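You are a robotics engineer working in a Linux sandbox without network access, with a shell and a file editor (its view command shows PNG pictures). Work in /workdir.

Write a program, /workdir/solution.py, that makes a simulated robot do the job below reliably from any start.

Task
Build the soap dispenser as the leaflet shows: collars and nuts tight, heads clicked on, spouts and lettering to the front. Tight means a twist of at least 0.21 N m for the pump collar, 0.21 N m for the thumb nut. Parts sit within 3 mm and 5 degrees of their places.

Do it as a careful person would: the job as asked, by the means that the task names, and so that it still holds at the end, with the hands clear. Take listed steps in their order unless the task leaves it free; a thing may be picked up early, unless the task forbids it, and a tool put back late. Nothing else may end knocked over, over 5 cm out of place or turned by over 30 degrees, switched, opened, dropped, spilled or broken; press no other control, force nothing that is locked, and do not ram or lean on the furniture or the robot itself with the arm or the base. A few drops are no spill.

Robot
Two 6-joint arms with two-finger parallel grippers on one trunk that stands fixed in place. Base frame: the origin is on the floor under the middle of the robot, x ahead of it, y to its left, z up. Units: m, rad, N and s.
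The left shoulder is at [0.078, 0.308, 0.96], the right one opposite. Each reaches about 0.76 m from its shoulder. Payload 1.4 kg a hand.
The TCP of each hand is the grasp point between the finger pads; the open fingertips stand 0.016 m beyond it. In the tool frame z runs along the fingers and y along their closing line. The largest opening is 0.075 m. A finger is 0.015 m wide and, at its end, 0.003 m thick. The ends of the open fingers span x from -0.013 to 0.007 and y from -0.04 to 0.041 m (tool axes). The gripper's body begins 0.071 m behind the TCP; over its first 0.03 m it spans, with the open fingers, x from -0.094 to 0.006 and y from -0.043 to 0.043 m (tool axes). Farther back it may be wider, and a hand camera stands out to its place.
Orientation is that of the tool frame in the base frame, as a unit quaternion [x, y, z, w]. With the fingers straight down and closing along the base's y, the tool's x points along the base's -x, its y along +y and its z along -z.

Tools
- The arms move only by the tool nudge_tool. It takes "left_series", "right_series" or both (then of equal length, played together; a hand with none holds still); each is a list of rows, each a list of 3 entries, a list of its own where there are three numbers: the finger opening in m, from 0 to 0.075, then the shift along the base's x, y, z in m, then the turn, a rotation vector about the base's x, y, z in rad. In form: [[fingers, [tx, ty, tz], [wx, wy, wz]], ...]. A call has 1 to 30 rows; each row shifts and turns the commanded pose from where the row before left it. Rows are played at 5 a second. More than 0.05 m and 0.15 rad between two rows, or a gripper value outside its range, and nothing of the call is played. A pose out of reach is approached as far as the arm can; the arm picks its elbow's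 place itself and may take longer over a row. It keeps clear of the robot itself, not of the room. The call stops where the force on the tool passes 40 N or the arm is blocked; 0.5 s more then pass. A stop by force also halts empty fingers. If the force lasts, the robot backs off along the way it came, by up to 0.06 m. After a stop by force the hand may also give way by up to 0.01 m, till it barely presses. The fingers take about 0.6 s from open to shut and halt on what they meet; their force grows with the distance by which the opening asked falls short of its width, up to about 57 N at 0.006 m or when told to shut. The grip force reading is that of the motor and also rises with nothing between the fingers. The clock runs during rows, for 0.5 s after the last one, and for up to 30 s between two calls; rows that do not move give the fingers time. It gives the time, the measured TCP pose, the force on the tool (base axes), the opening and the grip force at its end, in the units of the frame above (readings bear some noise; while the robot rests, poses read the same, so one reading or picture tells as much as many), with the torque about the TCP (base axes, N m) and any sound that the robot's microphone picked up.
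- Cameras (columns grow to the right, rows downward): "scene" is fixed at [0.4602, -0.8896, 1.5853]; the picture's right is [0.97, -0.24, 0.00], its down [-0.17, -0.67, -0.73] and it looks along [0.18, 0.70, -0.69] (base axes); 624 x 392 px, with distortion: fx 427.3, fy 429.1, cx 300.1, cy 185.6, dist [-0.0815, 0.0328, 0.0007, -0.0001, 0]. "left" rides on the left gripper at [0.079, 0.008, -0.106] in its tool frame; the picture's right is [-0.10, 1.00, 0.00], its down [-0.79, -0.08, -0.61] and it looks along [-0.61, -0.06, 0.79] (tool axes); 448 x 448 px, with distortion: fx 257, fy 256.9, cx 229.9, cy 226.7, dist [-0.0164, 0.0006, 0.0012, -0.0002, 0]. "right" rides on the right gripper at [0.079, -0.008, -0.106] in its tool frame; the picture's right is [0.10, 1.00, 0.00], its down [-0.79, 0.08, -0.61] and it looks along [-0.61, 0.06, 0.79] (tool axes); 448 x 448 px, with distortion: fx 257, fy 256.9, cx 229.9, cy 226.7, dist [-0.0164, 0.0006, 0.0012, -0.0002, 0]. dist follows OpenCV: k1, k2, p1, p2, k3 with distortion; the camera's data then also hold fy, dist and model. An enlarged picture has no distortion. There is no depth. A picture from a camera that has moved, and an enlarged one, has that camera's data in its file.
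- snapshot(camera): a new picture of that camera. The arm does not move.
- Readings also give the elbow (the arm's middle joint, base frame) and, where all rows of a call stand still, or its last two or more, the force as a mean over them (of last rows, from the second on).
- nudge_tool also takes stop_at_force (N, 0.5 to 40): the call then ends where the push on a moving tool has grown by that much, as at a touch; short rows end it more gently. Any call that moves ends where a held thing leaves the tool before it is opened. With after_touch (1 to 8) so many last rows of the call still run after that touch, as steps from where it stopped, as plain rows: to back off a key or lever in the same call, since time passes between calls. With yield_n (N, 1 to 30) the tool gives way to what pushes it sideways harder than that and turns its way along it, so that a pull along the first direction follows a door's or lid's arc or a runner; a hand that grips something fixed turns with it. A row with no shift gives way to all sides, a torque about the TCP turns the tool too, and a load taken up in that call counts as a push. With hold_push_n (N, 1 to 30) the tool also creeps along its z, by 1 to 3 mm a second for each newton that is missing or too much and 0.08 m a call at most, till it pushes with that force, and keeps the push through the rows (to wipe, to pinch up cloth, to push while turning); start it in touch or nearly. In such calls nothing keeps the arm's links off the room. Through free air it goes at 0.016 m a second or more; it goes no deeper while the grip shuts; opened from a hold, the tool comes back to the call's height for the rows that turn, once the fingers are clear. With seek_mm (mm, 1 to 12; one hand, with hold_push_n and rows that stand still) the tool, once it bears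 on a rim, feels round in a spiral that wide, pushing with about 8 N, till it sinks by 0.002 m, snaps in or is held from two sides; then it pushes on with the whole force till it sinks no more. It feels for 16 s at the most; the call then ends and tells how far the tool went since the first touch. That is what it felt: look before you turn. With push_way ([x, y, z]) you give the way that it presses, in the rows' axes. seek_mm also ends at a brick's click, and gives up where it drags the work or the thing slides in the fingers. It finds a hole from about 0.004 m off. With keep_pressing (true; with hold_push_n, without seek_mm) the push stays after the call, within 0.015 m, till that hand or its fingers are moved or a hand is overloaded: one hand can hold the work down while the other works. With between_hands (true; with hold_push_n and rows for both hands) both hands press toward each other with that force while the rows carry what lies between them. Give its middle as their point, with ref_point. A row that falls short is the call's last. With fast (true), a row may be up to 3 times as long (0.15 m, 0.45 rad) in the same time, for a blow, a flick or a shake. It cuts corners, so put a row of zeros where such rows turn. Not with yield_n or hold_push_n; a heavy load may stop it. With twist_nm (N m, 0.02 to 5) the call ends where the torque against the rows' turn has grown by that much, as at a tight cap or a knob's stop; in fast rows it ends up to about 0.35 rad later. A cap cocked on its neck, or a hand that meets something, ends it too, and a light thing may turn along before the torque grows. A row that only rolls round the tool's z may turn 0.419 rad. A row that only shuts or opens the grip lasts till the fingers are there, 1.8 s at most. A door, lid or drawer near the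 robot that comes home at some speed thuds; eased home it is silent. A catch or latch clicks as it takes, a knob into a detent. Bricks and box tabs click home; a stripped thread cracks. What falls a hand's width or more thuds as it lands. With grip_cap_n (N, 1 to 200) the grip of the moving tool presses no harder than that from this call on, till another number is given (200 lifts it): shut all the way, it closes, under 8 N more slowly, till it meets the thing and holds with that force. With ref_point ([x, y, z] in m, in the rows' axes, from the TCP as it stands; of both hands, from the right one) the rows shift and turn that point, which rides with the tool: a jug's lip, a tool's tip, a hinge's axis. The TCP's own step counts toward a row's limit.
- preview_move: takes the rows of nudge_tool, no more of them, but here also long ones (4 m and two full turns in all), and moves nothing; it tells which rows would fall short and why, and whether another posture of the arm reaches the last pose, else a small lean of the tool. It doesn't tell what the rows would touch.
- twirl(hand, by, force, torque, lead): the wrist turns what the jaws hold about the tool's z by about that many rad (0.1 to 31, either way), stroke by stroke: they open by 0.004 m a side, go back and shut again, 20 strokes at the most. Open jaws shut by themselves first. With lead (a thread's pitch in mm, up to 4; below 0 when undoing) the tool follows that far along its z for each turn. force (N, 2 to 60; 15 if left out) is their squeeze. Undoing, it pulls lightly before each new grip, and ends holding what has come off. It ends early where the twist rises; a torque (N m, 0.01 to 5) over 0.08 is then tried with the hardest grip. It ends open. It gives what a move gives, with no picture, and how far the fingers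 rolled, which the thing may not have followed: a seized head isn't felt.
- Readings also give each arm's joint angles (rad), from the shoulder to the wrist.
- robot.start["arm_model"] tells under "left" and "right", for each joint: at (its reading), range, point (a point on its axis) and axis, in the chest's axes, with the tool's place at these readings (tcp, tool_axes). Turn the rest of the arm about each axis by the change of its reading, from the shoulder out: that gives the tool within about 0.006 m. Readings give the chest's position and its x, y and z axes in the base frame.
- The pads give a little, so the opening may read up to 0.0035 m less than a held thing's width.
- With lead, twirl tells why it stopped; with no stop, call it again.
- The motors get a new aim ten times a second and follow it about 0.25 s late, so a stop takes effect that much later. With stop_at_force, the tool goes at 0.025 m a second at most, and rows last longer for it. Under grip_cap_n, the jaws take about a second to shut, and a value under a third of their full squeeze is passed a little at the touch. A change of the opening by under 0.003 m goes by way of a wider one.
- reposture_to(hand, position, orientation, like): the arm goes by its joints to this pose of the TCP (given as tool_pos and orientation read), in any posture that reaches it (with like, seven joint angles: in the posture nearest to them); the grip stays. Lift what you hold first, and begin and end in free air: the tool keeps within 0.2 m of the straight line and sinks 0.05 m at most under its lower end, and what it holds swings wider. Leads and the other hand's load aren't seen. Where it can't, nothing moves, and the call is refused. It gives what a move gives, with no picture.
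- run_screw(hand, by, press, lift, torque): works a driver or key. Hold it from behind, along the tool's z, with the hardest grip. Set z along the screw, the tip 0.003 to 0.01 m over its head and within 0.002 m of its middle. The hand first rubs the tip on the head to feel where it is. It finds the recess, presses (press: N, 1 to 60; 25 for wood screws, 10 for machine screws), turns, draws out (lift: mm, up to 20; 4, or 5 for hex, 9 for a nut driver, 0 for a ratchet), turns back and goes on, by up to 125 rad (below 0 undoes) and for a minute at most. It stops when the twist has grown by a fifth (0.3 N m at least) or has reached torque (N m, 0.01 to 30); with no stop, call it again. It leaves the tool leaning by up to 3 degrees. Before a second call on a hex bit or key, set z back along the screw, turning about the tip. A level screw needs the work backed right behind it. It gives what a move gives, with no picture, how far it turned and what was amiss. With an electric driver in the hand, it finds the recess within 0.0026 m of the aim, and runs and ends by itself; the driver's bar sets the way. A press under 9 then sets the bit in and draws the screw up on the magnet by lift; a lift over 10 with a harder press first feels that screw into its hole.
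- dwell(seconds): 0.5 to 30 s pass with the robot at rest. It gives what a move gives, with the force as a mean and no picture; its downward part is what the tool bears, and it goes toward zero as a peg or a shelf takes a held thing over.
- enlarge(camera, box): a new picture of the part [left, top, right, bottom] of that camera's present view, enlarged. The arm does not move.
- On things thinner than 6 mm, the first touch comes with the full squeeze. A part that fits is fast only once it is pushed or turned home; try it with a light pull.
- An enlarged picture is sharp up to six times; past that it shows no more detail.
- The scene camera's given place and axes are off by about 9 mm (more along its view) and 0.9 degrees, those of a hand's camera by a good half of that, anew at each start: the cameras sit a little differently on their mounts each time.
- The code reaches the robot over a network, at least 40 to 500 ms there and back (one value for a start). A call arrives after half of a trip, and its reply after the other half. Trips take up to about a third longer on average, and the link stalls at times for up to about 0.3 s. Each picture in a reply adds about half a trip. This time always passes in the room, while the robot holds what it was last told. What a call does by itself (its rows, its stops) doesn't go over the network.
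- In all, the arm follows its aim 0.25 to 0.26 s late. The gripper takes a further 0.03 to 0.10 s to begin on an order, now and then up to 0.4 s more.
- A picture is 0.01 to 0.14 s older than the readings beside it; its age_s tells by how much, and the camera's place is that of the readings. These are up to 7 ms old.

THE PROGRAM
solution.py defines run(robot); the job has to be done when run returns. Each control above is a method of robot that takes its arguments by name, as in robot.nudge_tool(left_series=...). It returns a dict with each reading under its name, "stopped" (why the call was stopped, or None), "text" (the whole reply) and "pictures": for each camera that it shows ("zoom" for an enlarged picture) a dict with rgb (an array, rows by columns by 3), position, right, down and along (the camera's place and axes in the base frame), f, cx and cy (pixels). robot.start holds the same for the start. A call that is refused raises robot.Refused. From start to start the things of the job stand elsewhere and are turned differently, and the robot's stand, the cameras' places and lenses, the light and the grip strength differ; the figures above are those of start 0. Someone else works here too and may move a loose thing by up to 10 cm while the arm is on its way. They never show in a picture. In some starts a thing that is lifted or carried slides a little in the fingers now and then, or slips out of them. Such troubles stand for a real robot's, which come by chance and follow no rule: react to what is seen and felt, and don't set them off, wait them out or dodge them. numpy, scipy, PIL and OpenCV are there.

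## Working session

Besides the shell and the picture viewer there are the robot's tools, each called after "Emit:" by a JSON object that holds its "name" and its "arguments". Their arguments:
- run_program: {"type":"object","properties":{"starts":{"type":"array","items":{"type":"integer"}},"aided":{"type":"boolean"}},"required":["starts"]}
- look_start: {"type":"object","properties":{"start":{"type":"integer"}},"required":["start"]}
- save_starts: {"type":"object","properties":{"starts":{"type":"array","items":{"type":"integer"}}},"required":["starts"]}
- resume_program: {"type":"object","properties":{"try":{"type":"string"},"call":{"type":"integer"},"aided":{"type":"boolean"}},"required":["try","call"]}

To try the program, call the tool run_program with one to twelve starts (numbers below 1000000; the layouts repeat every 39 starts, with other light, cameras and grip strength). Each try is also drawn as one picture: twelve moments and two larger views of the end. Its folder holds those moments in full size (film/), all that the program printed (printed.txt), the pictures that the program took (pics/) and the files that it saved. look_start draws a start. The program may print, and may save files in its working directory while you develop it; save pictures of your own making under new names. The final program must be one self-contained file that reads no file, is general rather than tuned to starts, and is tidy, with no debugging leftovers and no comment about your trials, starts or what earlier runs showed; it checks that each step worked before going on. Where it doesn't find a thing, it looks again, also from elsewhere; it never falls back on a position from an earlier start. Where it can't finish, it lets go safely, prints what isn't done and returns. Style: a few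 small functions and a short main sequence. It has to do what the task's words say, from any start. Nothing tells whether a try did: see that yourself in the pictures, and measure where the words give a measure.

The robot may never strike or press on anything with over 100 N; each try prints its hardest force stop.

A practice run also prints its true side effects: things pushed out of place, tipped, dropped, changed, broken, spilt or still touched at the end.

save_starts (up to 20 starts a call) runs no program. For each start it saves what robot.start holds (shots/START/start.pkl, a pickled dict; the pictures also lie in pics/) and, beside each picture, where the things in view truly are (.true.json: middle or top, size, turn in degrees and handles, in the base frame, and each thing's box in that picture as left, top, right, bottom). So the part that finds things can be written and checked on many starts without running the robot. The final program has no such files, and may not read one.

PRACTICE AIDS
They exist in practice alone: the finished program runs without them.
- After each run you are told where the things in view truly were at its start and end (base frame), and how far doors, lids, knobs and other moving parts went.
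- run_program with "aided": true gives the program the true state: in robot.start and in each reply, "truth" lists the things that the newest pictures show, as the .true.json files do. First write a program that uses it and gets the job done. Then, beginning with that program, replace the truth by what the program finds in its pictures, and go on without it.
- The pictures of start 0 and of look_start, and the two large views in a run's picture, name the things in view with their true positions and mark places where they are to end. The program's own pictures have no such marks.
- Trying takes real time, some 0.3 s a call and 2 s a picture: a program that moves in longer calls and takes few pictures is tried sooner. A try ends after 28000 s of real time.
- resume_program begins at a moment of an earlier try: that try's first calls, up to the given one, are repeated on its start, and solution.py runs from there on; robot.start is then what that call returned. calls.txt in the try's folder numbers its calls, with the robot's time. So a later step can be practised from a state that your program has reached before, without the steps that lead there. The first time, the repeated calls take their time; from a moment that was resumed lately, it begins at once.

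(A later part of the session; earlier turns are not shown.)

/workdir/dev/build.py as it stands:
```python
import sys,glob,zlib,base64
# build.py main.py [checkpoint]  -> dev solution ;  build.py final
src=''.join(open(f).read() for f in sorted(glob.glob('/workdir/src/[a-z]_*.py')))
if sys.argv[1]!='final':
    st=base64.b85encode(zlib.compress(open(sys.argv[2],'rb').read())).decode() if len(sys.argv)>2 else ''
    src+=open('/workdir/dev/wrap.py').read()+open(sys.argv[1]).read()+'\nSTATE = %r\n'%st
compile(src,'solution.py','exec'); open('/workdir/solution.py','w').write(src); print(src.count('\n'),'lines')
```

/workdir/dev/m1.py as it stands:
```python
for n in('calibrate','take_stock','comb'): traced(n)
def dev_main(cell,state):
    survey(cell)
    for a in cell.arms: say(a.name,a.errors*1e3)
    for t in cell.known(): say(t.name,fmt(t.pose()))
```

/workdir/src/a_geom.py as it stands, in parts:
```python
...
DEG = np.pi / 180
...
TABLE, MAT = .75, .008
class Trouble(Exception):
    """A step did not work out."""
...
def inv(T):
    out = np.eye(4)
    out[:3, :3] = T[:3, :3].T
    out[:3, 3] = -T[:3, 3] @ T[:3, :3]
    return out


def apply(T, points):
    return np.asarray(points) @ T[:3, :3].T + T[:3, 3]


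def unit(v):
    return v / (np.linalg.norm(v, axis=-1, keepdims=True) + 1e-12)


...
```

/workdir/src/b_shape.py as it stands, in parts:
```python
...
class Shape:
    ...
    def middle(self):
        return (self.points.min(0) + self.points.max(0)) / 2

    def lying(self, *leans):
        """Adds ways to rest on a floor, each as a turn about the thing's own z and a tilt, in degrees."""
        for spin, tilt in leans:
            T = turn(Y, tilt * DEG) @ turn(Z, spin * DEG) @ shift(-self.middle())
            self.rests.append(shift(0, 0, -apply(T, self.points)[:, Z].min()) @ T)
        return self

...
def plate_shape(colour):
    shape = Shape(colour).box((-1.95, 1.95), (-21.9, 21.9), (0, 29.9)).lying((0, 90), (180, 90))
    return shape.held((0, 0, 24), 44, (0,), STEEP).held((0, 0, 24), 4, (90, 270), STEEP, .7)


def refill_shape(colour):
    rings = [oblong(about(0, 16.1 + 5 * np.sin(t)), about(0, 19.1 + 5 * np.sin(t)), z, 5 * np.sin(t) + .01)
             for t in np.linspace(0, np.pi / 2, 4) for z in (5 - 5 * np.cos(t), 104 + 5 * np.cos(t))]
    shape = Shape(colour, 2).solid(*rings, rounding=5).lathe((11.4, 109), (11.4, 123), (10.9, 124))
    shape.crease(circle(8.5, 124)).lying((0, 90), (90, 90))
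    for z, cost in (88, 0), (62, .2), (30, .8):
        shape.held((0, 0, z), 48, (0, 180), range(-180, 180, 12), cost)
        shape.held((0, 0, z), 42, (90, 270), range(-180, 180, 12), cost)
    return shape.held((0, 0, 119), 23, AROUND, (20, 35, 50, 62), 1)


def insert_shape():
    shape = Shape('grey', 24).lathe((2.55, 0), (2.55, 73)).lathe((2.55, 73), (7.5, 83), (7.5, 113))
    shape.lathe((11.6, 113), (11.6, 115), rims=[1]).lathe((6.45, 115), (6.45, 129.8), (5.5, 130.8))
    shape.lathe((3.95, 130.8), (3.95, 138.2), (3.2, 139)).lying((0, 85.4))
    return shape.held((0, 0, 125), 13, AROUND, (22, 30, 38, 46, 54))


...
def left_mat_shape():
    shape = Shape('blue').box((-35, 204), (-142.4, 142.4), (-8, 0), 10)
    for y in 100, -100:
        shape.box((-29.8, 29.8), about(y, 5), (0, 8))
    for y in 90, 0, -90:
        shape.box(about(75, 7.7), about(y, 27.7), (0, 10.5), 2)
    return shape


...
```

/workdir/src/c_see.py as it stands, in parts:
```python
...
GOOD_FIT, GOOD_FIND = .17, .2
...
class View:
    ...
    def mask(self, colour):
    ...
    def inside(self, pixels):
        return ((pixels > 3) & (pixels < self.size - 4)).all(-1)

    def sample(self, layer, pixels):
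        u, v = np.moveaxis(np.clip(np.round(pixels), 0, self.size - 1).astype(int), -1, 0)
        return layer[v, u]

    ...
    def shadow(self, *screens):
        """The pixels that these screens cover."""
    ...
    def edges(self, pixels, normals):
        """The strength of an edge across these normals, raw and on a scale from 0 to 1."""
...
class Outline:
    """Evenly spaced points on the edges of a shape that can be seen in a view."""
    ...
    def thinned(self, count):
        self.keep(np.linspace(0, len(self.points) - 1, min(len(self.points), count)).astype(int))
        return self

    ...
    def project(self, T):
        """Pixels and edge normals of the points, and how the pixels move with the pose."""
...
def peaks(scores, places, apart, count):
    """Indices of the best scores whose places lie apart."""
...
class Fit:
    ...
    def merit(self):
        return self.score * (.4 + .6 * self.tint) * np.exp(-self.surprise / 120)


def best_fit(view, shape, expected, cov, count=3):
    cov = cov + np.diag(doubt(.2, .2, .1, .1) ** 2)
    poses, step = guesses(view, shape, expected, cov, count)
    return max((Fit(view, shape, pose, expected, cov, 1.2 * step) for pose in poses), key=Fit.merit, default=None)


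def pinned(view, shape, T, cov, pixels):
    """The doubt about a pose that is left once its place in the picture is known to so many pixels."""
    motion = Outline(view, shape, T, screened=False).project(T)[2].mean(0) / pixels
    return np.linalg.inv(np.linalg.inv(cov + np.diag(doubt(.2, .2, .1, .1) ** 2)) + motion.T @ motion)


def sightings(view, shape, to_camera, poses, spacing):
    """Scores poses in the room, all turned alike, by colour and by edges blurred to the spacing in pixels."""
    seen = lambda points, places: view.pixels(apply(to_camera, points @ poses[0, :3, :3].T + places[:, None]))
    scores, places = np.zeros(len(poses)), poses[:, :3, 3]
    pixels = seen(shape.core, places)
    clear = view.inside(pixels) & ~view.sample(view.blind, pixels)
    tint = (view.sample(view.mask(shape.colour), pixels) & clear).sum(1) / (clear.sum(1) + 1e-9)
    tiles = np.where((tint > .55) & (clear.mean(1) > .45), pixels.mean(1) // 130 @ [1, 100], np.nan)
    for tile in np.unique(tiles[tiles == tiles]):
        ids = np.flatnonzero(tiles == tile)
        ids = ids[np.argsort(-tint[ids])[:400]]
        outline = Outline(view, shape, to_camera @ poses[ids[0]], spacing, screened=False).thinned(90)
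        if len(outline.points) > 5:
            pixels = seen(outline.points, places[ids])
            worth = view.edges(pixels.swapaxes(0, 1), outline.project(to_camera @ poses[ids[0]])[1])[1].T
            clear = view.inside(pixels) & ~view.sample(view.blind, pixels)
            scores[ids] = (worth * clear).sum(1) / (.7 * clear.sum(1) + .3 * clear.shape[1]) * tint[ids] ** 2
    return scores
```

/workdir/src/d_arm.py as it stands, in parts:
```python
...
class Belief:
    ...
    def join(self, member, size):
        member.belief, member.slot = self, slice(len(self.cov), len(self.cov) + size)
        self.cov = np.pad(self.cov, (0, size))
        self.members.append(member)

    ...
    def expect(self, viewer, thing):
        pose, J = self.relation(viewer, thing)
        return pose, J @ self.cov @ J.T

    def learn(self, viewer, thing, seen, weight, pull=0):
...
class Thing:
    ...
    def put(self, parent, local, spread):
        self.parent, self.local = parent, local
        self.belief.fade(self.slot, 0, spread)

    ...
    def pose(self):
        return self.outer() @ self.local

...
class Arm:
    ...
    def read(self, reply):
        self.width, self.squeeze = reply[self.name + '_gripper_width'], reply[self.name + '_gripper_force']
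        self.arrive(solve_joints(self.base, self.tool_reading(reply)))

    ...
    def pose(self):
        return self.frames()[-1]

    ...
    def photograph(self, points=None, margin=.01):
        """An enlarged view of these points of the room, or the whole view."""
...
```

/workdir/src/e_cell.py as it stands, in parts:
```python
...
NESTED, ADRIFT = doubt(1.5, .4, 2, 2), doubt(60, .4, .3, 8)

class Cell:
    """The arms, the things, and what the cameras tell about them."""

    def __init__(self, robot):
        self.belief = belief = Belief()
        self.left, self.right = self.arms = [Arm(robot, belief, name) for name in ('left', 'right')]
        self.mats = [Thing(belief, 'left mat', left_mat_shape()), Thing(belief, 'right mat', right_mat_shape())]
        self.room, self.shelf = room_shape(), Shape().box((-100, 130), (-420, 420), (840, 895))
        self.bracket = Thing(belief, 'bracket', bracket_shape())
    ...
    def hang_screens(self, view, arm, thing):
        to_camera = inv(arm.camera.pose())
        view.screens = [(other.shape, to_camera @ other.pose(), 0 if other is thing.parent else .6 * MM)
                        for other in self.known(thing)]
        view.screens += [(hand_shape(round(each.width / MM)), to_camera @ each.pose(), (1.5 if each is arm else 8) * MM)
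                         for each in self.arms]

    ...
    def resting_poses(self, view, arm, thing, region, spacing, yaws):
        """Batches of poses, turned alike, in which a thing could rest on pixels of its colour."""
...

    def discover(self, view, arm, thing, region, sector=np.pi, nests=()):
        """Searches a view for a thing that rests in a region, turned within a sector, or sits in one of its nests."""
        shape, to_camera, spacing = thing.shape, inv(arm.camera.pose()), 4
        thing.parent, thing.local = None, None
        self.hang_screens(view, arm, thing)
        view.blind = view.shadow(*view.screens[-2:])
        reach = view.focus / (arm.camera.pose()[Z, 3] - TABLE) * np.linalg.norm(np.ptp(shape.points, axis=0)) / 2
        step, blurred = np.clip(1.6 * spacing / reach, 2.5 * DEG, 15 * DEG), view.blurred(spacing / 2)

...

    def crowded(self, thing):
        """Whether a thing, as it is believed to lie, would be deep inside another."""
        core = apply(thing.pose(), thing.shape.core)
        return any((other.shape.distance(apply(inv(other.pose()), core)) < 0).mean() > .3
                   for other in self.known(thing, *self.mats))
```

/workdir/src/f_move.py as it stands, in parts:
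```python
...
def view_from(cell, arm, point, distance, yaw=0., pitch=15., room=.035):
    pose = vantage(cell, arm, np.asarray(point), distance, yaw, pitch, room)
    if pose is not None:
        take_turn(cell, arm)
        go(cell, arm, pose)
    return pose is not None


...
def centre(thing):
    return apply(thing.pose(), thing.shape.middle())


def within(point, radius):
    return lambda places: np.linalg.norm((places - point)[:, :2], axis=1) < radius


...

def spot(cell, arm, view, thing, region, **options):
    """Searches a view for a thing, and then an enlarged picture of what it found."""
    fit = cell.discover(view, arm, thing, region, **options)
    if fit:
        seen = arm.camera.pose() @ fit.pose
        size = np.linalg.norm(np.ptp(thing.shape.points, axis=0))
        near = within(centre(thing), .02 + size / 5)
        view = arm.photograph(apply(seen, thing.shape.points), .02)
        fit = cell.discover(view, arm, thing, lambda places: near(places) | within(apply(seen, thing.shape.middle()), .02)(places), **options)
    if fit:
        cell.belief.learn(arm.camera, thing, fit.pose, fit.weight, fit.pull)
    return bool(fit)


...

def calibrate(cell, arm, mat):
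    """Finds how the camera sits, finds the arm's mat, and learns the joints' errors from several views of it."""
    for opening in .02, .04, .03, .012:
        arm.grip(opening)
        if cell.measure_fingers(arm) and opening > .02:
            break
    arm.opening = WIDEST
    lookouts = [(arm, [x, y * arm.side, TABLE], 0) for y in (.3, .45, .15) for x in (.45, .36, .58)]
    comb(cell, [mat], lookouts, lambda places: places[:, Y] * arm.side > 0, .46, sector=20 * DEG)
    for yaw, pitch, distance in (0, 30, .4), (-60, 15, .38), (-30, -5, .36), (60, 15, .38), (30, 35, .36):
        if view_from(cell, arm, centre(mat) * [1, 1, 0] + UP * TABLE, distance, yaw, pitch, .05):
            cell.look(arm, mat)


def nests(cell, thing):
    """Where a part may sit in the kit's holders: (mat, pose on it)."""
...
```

View /workdir/dev/v.png

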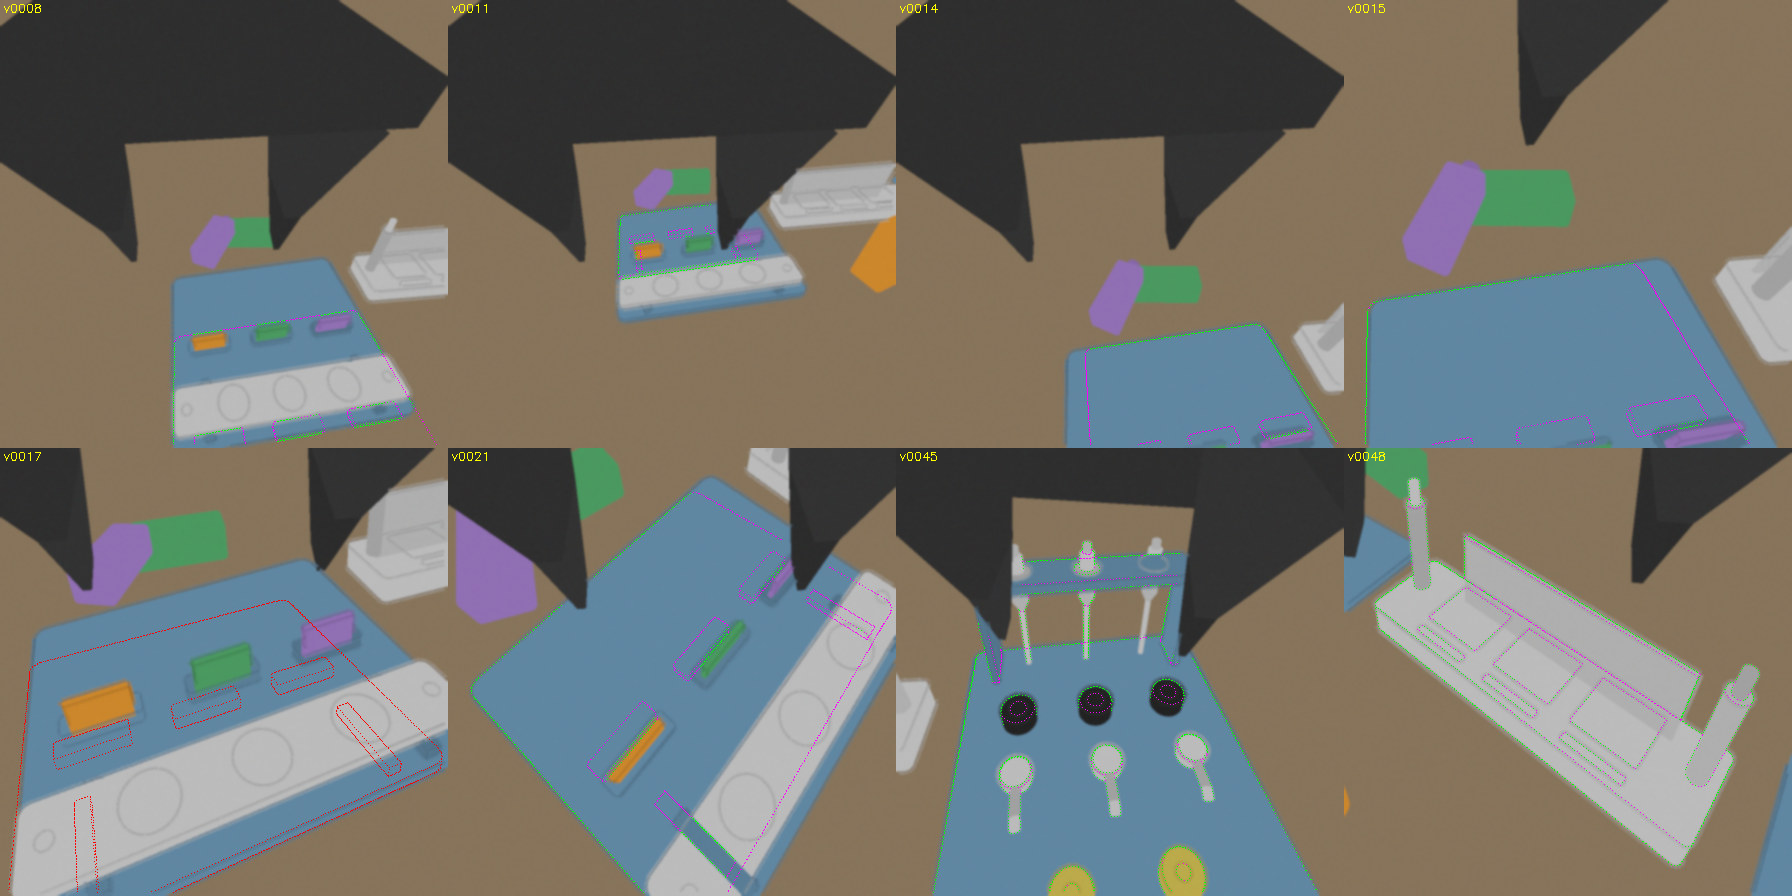

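```bash
cd /workdir; python3 - <<'E'
def sub(p,*pairs):
    p='/workdir/src/'+p; s=open(p).read()
    for a,b in zip(pairs[::2],pairs[1::2]):
        if isinstance(a,tuple): a=s[s.index(a[0]):s.index(a[1]) if a[1] else None]
        assert a in s,a; s=s.replace(a,b)
    open(p,'w').write(s)
import inspect; open('/workdir/dev/ed.py','w').write('''def sub(p,*pairs):
    p=p if p[0]=='/' else '/workdir/src/'+p; s=open(p).read()
    for a,b in zip(pairs[::2],pairs[1::2]):
        if isinstance(a,tuple): i=s.index(a[0]); a=s[i:s.index(a[1],i) if a[1] else None]
        assert s.count(a)==1,(s.count(a),a); s=s.replace(a,b)
    open(p,'w').write(s)
''')
sub('c_see.py',('def sightings',None),'''def halo(view, shape, T):
    """Points, in the shape's frame, that are seen just outside of it."""
    points = shape.points[cv2.convexHull(view.pixels(apply(T, shape.points)).astype(np.float32), returnPoints=False)[:, 0]]
    points = np.r_[points, points[:1]]
    along = np.r_[0, np.cumsum(np.linalg.norm(np.diff(points, axis=0), axis=1))]
    ring = np.transpose([np.interp(np.linspace(0, along[-1], 32), along, axis) for axis in points.T])
    sight = unit(ring - inv(T)[:3, 3])
    outward = unit(np.cross(np.gradient(ring, axis=0), sight))
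    outward *= np.sign((outward * (ring - ring.mean(0))).sum())
    return ring + outward * (.012 * along[-1] + 3 * T[Z, 3] / view.focus)


def coloured_share(view, colour, pixels):
    clear = view.inside(pixels) & ~view.sample(view.blind, pixels)
    return (view.sample(view.mask(colour), pixels) & clear).sum(-1) / (clear.sum(-1) + 1e-9), clear.mean(-1)


def sightings(view, shape, to_camera, poses, spacing):
    """Scores poses in the room, all turned alike, by colour and by edges blurred to the spacing in pixels."""
    seen = lambda points, places: view.pixels(apply(to_camera, points @ poses[0, :3, :3].T + places[:, None]))
    scores, places = np.zeros(len(poses)), poses[:, :3, 3]
    pixels = seen(shape.core, places)
    tint, in_view = coloured_share(view, shape.colour, pixels)
    tiles = np.where((tint > .55) & (in_view > .45), pixels.mean(1) // (32 * spacing) @ [1, 100], np.nan)
    for tile in np.unique(tiles[tiles == tiles]):
        ids = np.flatnonzero(tiles == tile)
        ids = ids[np.argsort(-tint[ids])[:400]]
        T = to_camera @ poses[ids[0]]
        outline = Outline(view, shape, T, 2 * spacing, screened=False).thinned(90)
        if len(outline.points) > 5:
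            pixels = seen(outline.points, places[ids])
            worth = view.edges(pixels.swapaxes(0, 1), outline.project(T)[1])[1].T
            clear = view.inside(pixels) & ~view.sample(view.blind, pixels)
            spill = coloured_share(view, shape.colour, seen(halo(view, shape, T), places[ids]))[0]
            scores[ids] = ((worth * clear).sum(1) / (.6 * clear.sum(1) + .4 * clear.shape[1])
                           * tint[ids] ** 2 * (1 - spill / 2) ** 3)
    return scores
''')
sub('b_shape.py','''    def lying(self, *leans):
        """Adds ways to rest on a floor, each as a turn about the thing's own z and a tilt, in degrees."""
''','''    def resting(self, *leans):
        """Sets the ways to rest on a floor, each as a turn about the thing's own z and a tilt, in degrees."""
        self.rests = []
''','.lying((0, 90), (180, 90))','.resting((0, 90), (180, 90))','.lying((0, 90), (90, 90))','.resting((0, 0), (0, 90), (90, 90))','.lying((0, 85.4))','.resting((0, 85.4))',
'''(-142.4, 142.4), (-8, 0), 10)
''','''(-142.4, 142.4), (-8, 0), 10)
    shape.core = shape.core[shape.core[:, X] > .03]
''')
sub('e_cell.py',('    def discover(','    def crowded'),'''    def likely_poses(self, view, arm, thing, region, sector, spacing):
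        shape, to_camera = thing.shape, inv(arm.camera.pose())
        step = np.clip(1.5 * spacing / apparent_radius(view, arm, shape), 3 * DEG, 15 * DEG)

        def yaws(rest):
            half = min(sector, np.pi / len(shape.turns)) if rest[Z, Z] ** 2 > .99 else np.pi
            return np.arange(-int(half / step), int(half / step) + 1) * step

        batches, blurred = list(self.resting_poses(view, arm, thing, region, spacing, yaws)), view.blurred(spacing / 2)
        if not batches:
            return []
        poses = np.concatenate(batches)
        scores = np.concatenate([sightings(blurred, shape, to_camera, batch, spacing) for batch in batches])
        best = np.argsort(-scores)[:min(3000, (scores > scores.max() / 3).sum())]
        marks = np.c_[poses[best, :3, 3], poses[best, 2, :3] * .03, poses[best, :2, 2] * .03, poses[best, :2, 0] * .03 / len(shape.turns)]
        return [poses[best[k]] for k in peaks(scores[best], marks, .018, 6)]

    def discover(self, view, arm, thing, region, sector=np.pi, nests=()):
        """Searches a view for a thing that sits in one of its nests, or rests in a region, turned within a sector."""
        thing.parent, thing.local = None, None
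        self.hang_screens(view, arm, thing)
        view.blind = view.shadow(*view.screens[-2:])
        spacing = int(np.clip(apparent_radius(view, arm, thing.shape) / 16, 3, 11))
        for options in lambda: nests, lambda: [(None, T) for T in self.likely_poses(view, arm, thing, region, sector, spacing)]:
            tried = [(*self.try_pose(view, arm, thing, *option, spacing), option) for option in options()]
            merit, fit, (parent, local) = max(tried, key=lambda entry: entry[0], default=(0, None, (None, None)))
            if merit > GOOD_FIND:
                thing.put(parent, local, NESTED if parent else ADRIFT)
                return fit
        thing.parent, thing.local = None, None

    def try_pose(self, view, arm, thing, parent, local, spacing):
        thing.put(parent, local, NESTED if parent else ADRIFT)
        if self.crowded(thing):
            return 0, None
        self.hang_screens(view, arm, thing)
        shape, (expected, cov) = thing.shape, self.belief.expect(arm.camera, thing)
        fit = best_fit(view, shape, expected, cov if parent else pinned(view, shape, expected, cov, spacing), 2)
        if not fit or fit.count < 20:
            return 0, None
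        spill = 0 if parent else coloured_share(view, shape.colour, view.pixels(apply(fit.pose, halo(view, shape, fit.pose))))[0]
        return fit.merit() * fit.tint * (1 - spill / 2) ** 2, fit

''','''class Cell:''','''def apparent_radius(view, arm, shape):
    """About how many pixels a shape on the table reaches from its middle."""
    return view.focus / (arm.camera.pose()[Z, 3] - TABLE) * np.linalg.norm(np.ptp(shape.points, axis=0)) / 2.4


class Cell:''')
sub('f_move.py',('def spot(','def calibrate'),'''def confirm(cell, arm, thing, **options):
    """Searches again, from near by and enlarged, where a thing was glimpsed, and learns from what is seen."""
    place, size = centre(thing), np.linalg.norm(np.ptp(thing.shape.points, axis=0))
    for yaw in 0, 40:
        if view_from(cell, arm, place, .2 + .55 * size, yaw, 10, .05):
            view = arm.photograph(place[None], .02 + size * .6)
            fit = cell.discover(view, arm, thing, within(place, .03 + size / 4), nests=nests(cell, thing), **options)
            if fit:
                cell.belief.learn(arm.camera, thing, fit.pose, fit.weight, fit.pull)
                return True
    thing.parent, thing.local = None, None
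    return False


def comb(cell, things, lookouts, region, distance=.4, **options):
    """Looks at places (arm, point, yaw) one after another until all these things are found."""
    for arm, point, yaw in lookouts:
        if things and view_from(cell, arm, point, distance, yaw, 10):
            view = arm.photograph()
            glimpsed = [thing for thing in things if cell.discover(view, arm, thing, region, **options)]
            things = [thing for thing in things if thing not in glimpsed or not confirm(cell, arm, thing, **options)]
    if things:
        raise Trouble('cannot find the ' + ', '.join(thing.name for thing in things))


''','for x in (.45, .36, .58)]','for x in (.43, .55, .33)]')
E
python3 dev/build.py dev/m1.py; time python3 dev/mock.py 12; cut -c1-170 dev/mock12/log.txt | grep -v "fit r\|discover r [icnh]" | head -70
```

```text
1347 lines
t 118 calls 72 real 95
   5.8 c2 calibrate left left mat 
   7.3 c4  fingers left True sc 0.72 tint 1.00 n 204 sur 2.8 (-2.21 -5.49 -1.95 | 0.25 0.10 0.07)
   8.8 c6  fingers left True sc 0.72 tint 1.00 n 171 sur 0.7 (-2.51 -5.42 -1.81 | 0.28 0.17 0.09)
   8.8 c6 comb 
  11.3 c8  discover l left mat none   1.9s
  14.2 c10  discover l left mat sc 0.27 tint 0.93 n 519 sur 15.7 (341.9 202.0 776.6 | -1.3 -4.9 2.3) truth [ 63.9 -24.4   0. ] tilt 0 2.0s
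  16.9 c12  discover l left mat none   2.1s
  20.4 c14  discover l left mat none   2.1s
  24.1 c16  discover l left mat sc 0.30 tint 0.89 n 399 sur 8.8 (458.2 211.5 720.3 | -2.5 5.2 1.2) truth [143.2  -3.4   0. ] tilt 0 1.3s
  27.8 c18  discover l left mat none   1.7s
  30.9 c20  discover l left mat sc 0.43 tint 0.77 n 552 sur 6.1 (323.7 192.7 765.0 | -0.8 -1.5 1.6) truth [ 31.4 -28.4   0. ] tilt 0 1.7s
  34.4 c22  fit l left mat BAD sc 0.23 tint 0.41 n 1247 sur 24.5 moved (0.00 0.00 0.00 | 0.00 0.00 0.00) truth [ 13.8 -26.2   0. ] tilt 0 0.4s
  38.5 c24  fit l left mat OK sc 0.32 tint 0.52 n 1041 sur 21.5 moved (4.80 0.12 4.84 | -1.48 1.01 -0.12) truth [21.1 -8.8  0.3] tilt 0 0.4s
  41.8 c26  fit l left mat OK sc 0.30 tint 0.63 n 967 sur 35.3 moved (-1.59 -2.73 -3.09 | -0.89 0.72 0.31) truth [20.2  0.   0.1] tilt 0 0.4s
  46.7 c28  fit l left mat OK sc 0.29 tint 0.61 n 1164 sur 9.4 moved (0.22 -0.76 -2.17 | 0.35 0.15 -0.11) truth [19.9  1.3  0.3] tilt 0 0.4s
  50.0 c30  fit l left mat BAD sc 0.21 tint 0.55 n 1195 sur 27.7 moved (0.00 0.00 0.00 | 0.00 0.00 0.00) truth [19.9  1.3  0.3] tilt 0 0.3s
  50.0 c30 calibrate right right mat 
  51.5 c32  fingers right True sc 0.69 tint 1.00 n 213 sur 2.8 (-1.93 -1.86 -2.80 | -0.08 0.28 -0.22)
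  53.0 c34  fingers right True sc 0.71 tint 1.00 n 171 sur 1.1 (-2.24 -1.97 -2.54 | -0.10 0.34 -0.30)
  53.0 c34 comb 
  57.9 c37  discover r right mat sc 0.47 tint 0.94 n 503 sur 0.9 (498.8 -378.5 771.1 | 0.7 -1.4 0.3) truth [7.9 5.8 0. ] tilt 0 1.9s
  60.6 c39  discover r right mat sc 0.47 tint 0.94 n 733 sur 0.9 (498.4 -379.8 773.3 | 0.4 -1.7 0.2) truth [11.7  2.5  0. ] tilt 0 1.7s
  79.1 c49 take_stock right right mat 
  82.4 c51 comb 
  86.1 c53  discover r bracket sc 0.31 tint 1.00 n 613 sur 0.4 (453.0 -93.7 749.6 | 0.0 0.2 -4.9) truth [-0.7 -4.4  0. ] tilt 0 7.3s
  88.8 c55  discover r bracket sc 0.32 tint 1.00 n 940 sur 3.9 (452.6 -91.8 747.5 | 0.1 0.4 -4.7) truth [0.4 1.  0. ] tilt 0 3.8s
  98.0 c60  fit l bracket BAD sc 0.33 tint 1.00 n 1363 sur 42.4 moved (0.00 0.00 0.00 | 0.00 0.00 0.00) truth [ 4.9 -1.5 -0.3] tilt 0 0.5s
  98.0 c60 take_stock left left mat 
 101.7 c62  fit l left mat BAD sc 0.24 tint 0.49 n 939 sur 10.9 moved (0.00 0.00 0.00 | 0.00 0.00 0.00) truth [19.9  1.3  0.3] tilt 0 0.4s
 101.7 c62  discover l green plate sc 0.38 tint 1.00 n 61 sur 9.5 (395.2 233.2 757.3 | 0.0 0.4 3.3) truth [19.9  0.7  0.3] tilt 0 0.3s
 101.7 c62  discover l purple plate sc 0.36 tint 1.00 n 51 sur 1.5 (400.7 134.0 757.6 | -0.5 -0.4 2.1) truth [24.5  0.2 -0.5] tilt 0 0.3s
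 101.7 c62  discover l orange plate sc 0.46 tint 1.00 n 71 sur 3.3 (391.2 317.6 758.9 | -0.5 0.7 3.1) truth [14.8 -0.2  0.9] tilt 0 0.2s
 101.7 c62  discover l lock bar 1 sc 0.40 tint 1.00 n 425 sur 13.5 (318.2 222.3 766.4 | -2.2 -4.5 2.4)  0.3s
 101.7 c62 comb 
 104.6 c64  discover l green refill sc 0.53 tint 0.89 n 62 sur 7.4 (601.5 165.0 776.7 | -65.1 71.3 64.1) truth [22.7  6.8 -3. ] tilt 0 3.1s
 104.6 c64  discover l purple refill sc 0.60 tint 0.79 n 54 sur 6.6 (545.0 324.4 774.8 | 21.6 87.2 -21.4) truth [20.3 21.8  0. ] tilt 0 2.7s
 104.6 c64  discover l orange refill none   0.3s
 107.7 c66  discover l green refill sc 0.77 tint 0.97 n 199 sur 23.4 (590.8 168.4 785.6 | 6.0 123.4 122.2) truth [18.8  7.4  0. ] tilt 0 6.0s
 110.4 c68  discover l purple refill sc 0.74 tint 1.00 n 172 sur 1.3 (537.5 328.9 771.9 | 22.5 87.6 -22.8) truth [ 4.2 19.2  0. ] tilt 0 6.7s
 114.5 c70  discover l orange refill sc 0.55 tint 1.00 n 69 sur 3.1 (305.0 -34.0 751.9 | 0.3 -0.3 -76.1) truth [27.5 -8.4  0. ] tilt 0 5.3s
 118.0 c72  discover l orange refill sc 0.57 tint 1.00 n 234 sur 7.5 (293.7 -28.0 752.6 | -0.5 -0.7 -71.9) truth [15.5  4.1  0. ] tilt 0 5.7s
 118.0 c72 left [[ 40.1 -19.3  24.5  -5.8  34.6 -15.2]
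 [  0.    4.3   4.5   1.8   7.8   0. ]
 [ -3.8  -0.1  -0.7  -0.   -3.8  -3.5]
 [  0.    2.1   2.5   1.6   0.8  -0.1]]
 118.0 c72 right [[-11.3  10.5  31.7 -28.2 -11.2  -2.6]
 [  0.    2.1   2.3  10.3   3.6   0. ]
 [ -4.1  -0.7   0.5  -0.2  -1.1  -3.5]
 [  0.   -0.2  -0.5  -0.6  -0.3   0.1]]
 118.0 c72 left mat (319.7 223.9 757.5 | 0.9 0.7 3.2)
 118.0 c72 right mat (495.0 -389.4 758.1 | 0.1 -0.3 -0.7)
 118.0 c72 bracket (455.0 -92.8 749.7 | 0.2 -0.1 -4.7)
 118.0 c72 green plate (395.7 230.4 756.7 | -0.0 2.4 3.5)
 118.0 c72 purple plate (399.7 136.9 755.3 | 0.4 1.4 2.6)
 118.0 c72 orange plate (389.3 319.5 758.1 | -0.3 2.0 3.6)
 118.0 c72 green refill (586.0 173.1 774.2 | 7.4 123.8 123.7)
 118.0 c72 purple refill (536.7 330.2 771.1 | 22.5 87.9 -22.6)
 118.0 c72 orange refill (292.8 -25.0 750.4 | -0.2 -0.2 -71.9)
 118.0 c72 insert 1 (495.6 -327.6 762.3 | 0.3 -0.8 -0.7)
 118.0 c72 insert 2 (494.9 -389.4 762.2 | 0.0 -0.7 -0.6)
 118.0 c72 insert 3 (494.1 -451.2 762.0 | 0.1 -0.4 -0.7)
 118.0 c72 collar 1 (427.2 -458.4 758.0 | -0.0 -0.0 -0.0)
 118.0 c72 collar 2 (428.4 -388.7 758.0 | 0.0 0.0 1.3)
 118.0 c72 collar 3 (429.4 -318.7 758.0 | -0.0 0.0 -0.3)
 118.0 c72 head 1 (370.0 -387.9 758.0 | 0.0 0.0 -0.7)
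 118.0 c72 head 2 (369.2 -457.3 758.0 | 0.0 0.0 -0.3)
 118.0 c72 head 3 (370.9 -318.3 758.0 | -0.0 0.0 -0.8)
 118.0 c72 nut 1 (295.9 -352.2 758.0 | 0.0 -0.0 -2.6)
 118.0 c72 nut 2 (295.0 -421.8 758.0 | 0.0 -0.0 -0.3)
 118.0 c72 lock bar 1 (316.7 224.6 765.6 | -1.8 -3.8 2.8)
real	1m36.434s
user	1m39.664s
sys	0m0.957s
```

```bash
cd /workdir && ls && wc -l src/*.py dev/*.py && ls runs
```

```text
dev
pics
runs
shots
solution.py
src
start0
   155 src/a_geom.py
   235 src/b_shape.py
   270 src/c_see.py
   255 src/d_arm.py
   137 src/e_cell.py
   198 src/f_move.py
    33 dev/base0.py
     7 dev/build.py
    25 dev/bun.py
    28 dev/cal.py
    51 dev/cal2.py
     6 dev/dump.py
    22 dev/e1.py
    11 dev/e2.py
    33 dev/e3.py
    21 dev/e4.py
    30 dev/e5.py
    28 dev/e6.py
    51 dev/e7.py
     6 dev/ed.py
    21 dev/fing.py
    80 dev/kin.py
    33 dev/kin0.py
    23 dev/leaf.py
    42 dev/lib.py
     5 dev/m1.py
    50 dev/met1.py
    18 dev/met2.py
    29 dev/met3.py
    35 dev/met4.py
    15 dev/met5.py
    21 dev/met6.py
    17 dev/met7.py
    78 dev/mock.py
    11 dev/mont.py
     8 dev/shapes.py
     7 dev/t.py
    11 dev/t2.py
    12 dev/top.py
    15 dev/tr.py
   147 dev/vis.py
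    90 dev/wrap.py
  2370 total
002_start0
003_start0
004_start12
004_start18
004_start2
004_start4
005_start12
006_start10
006_start18
006_start6
007_start10
008_start0
008_start12
009_start0
009_start12
010_start1
010_start11
010_start12
```

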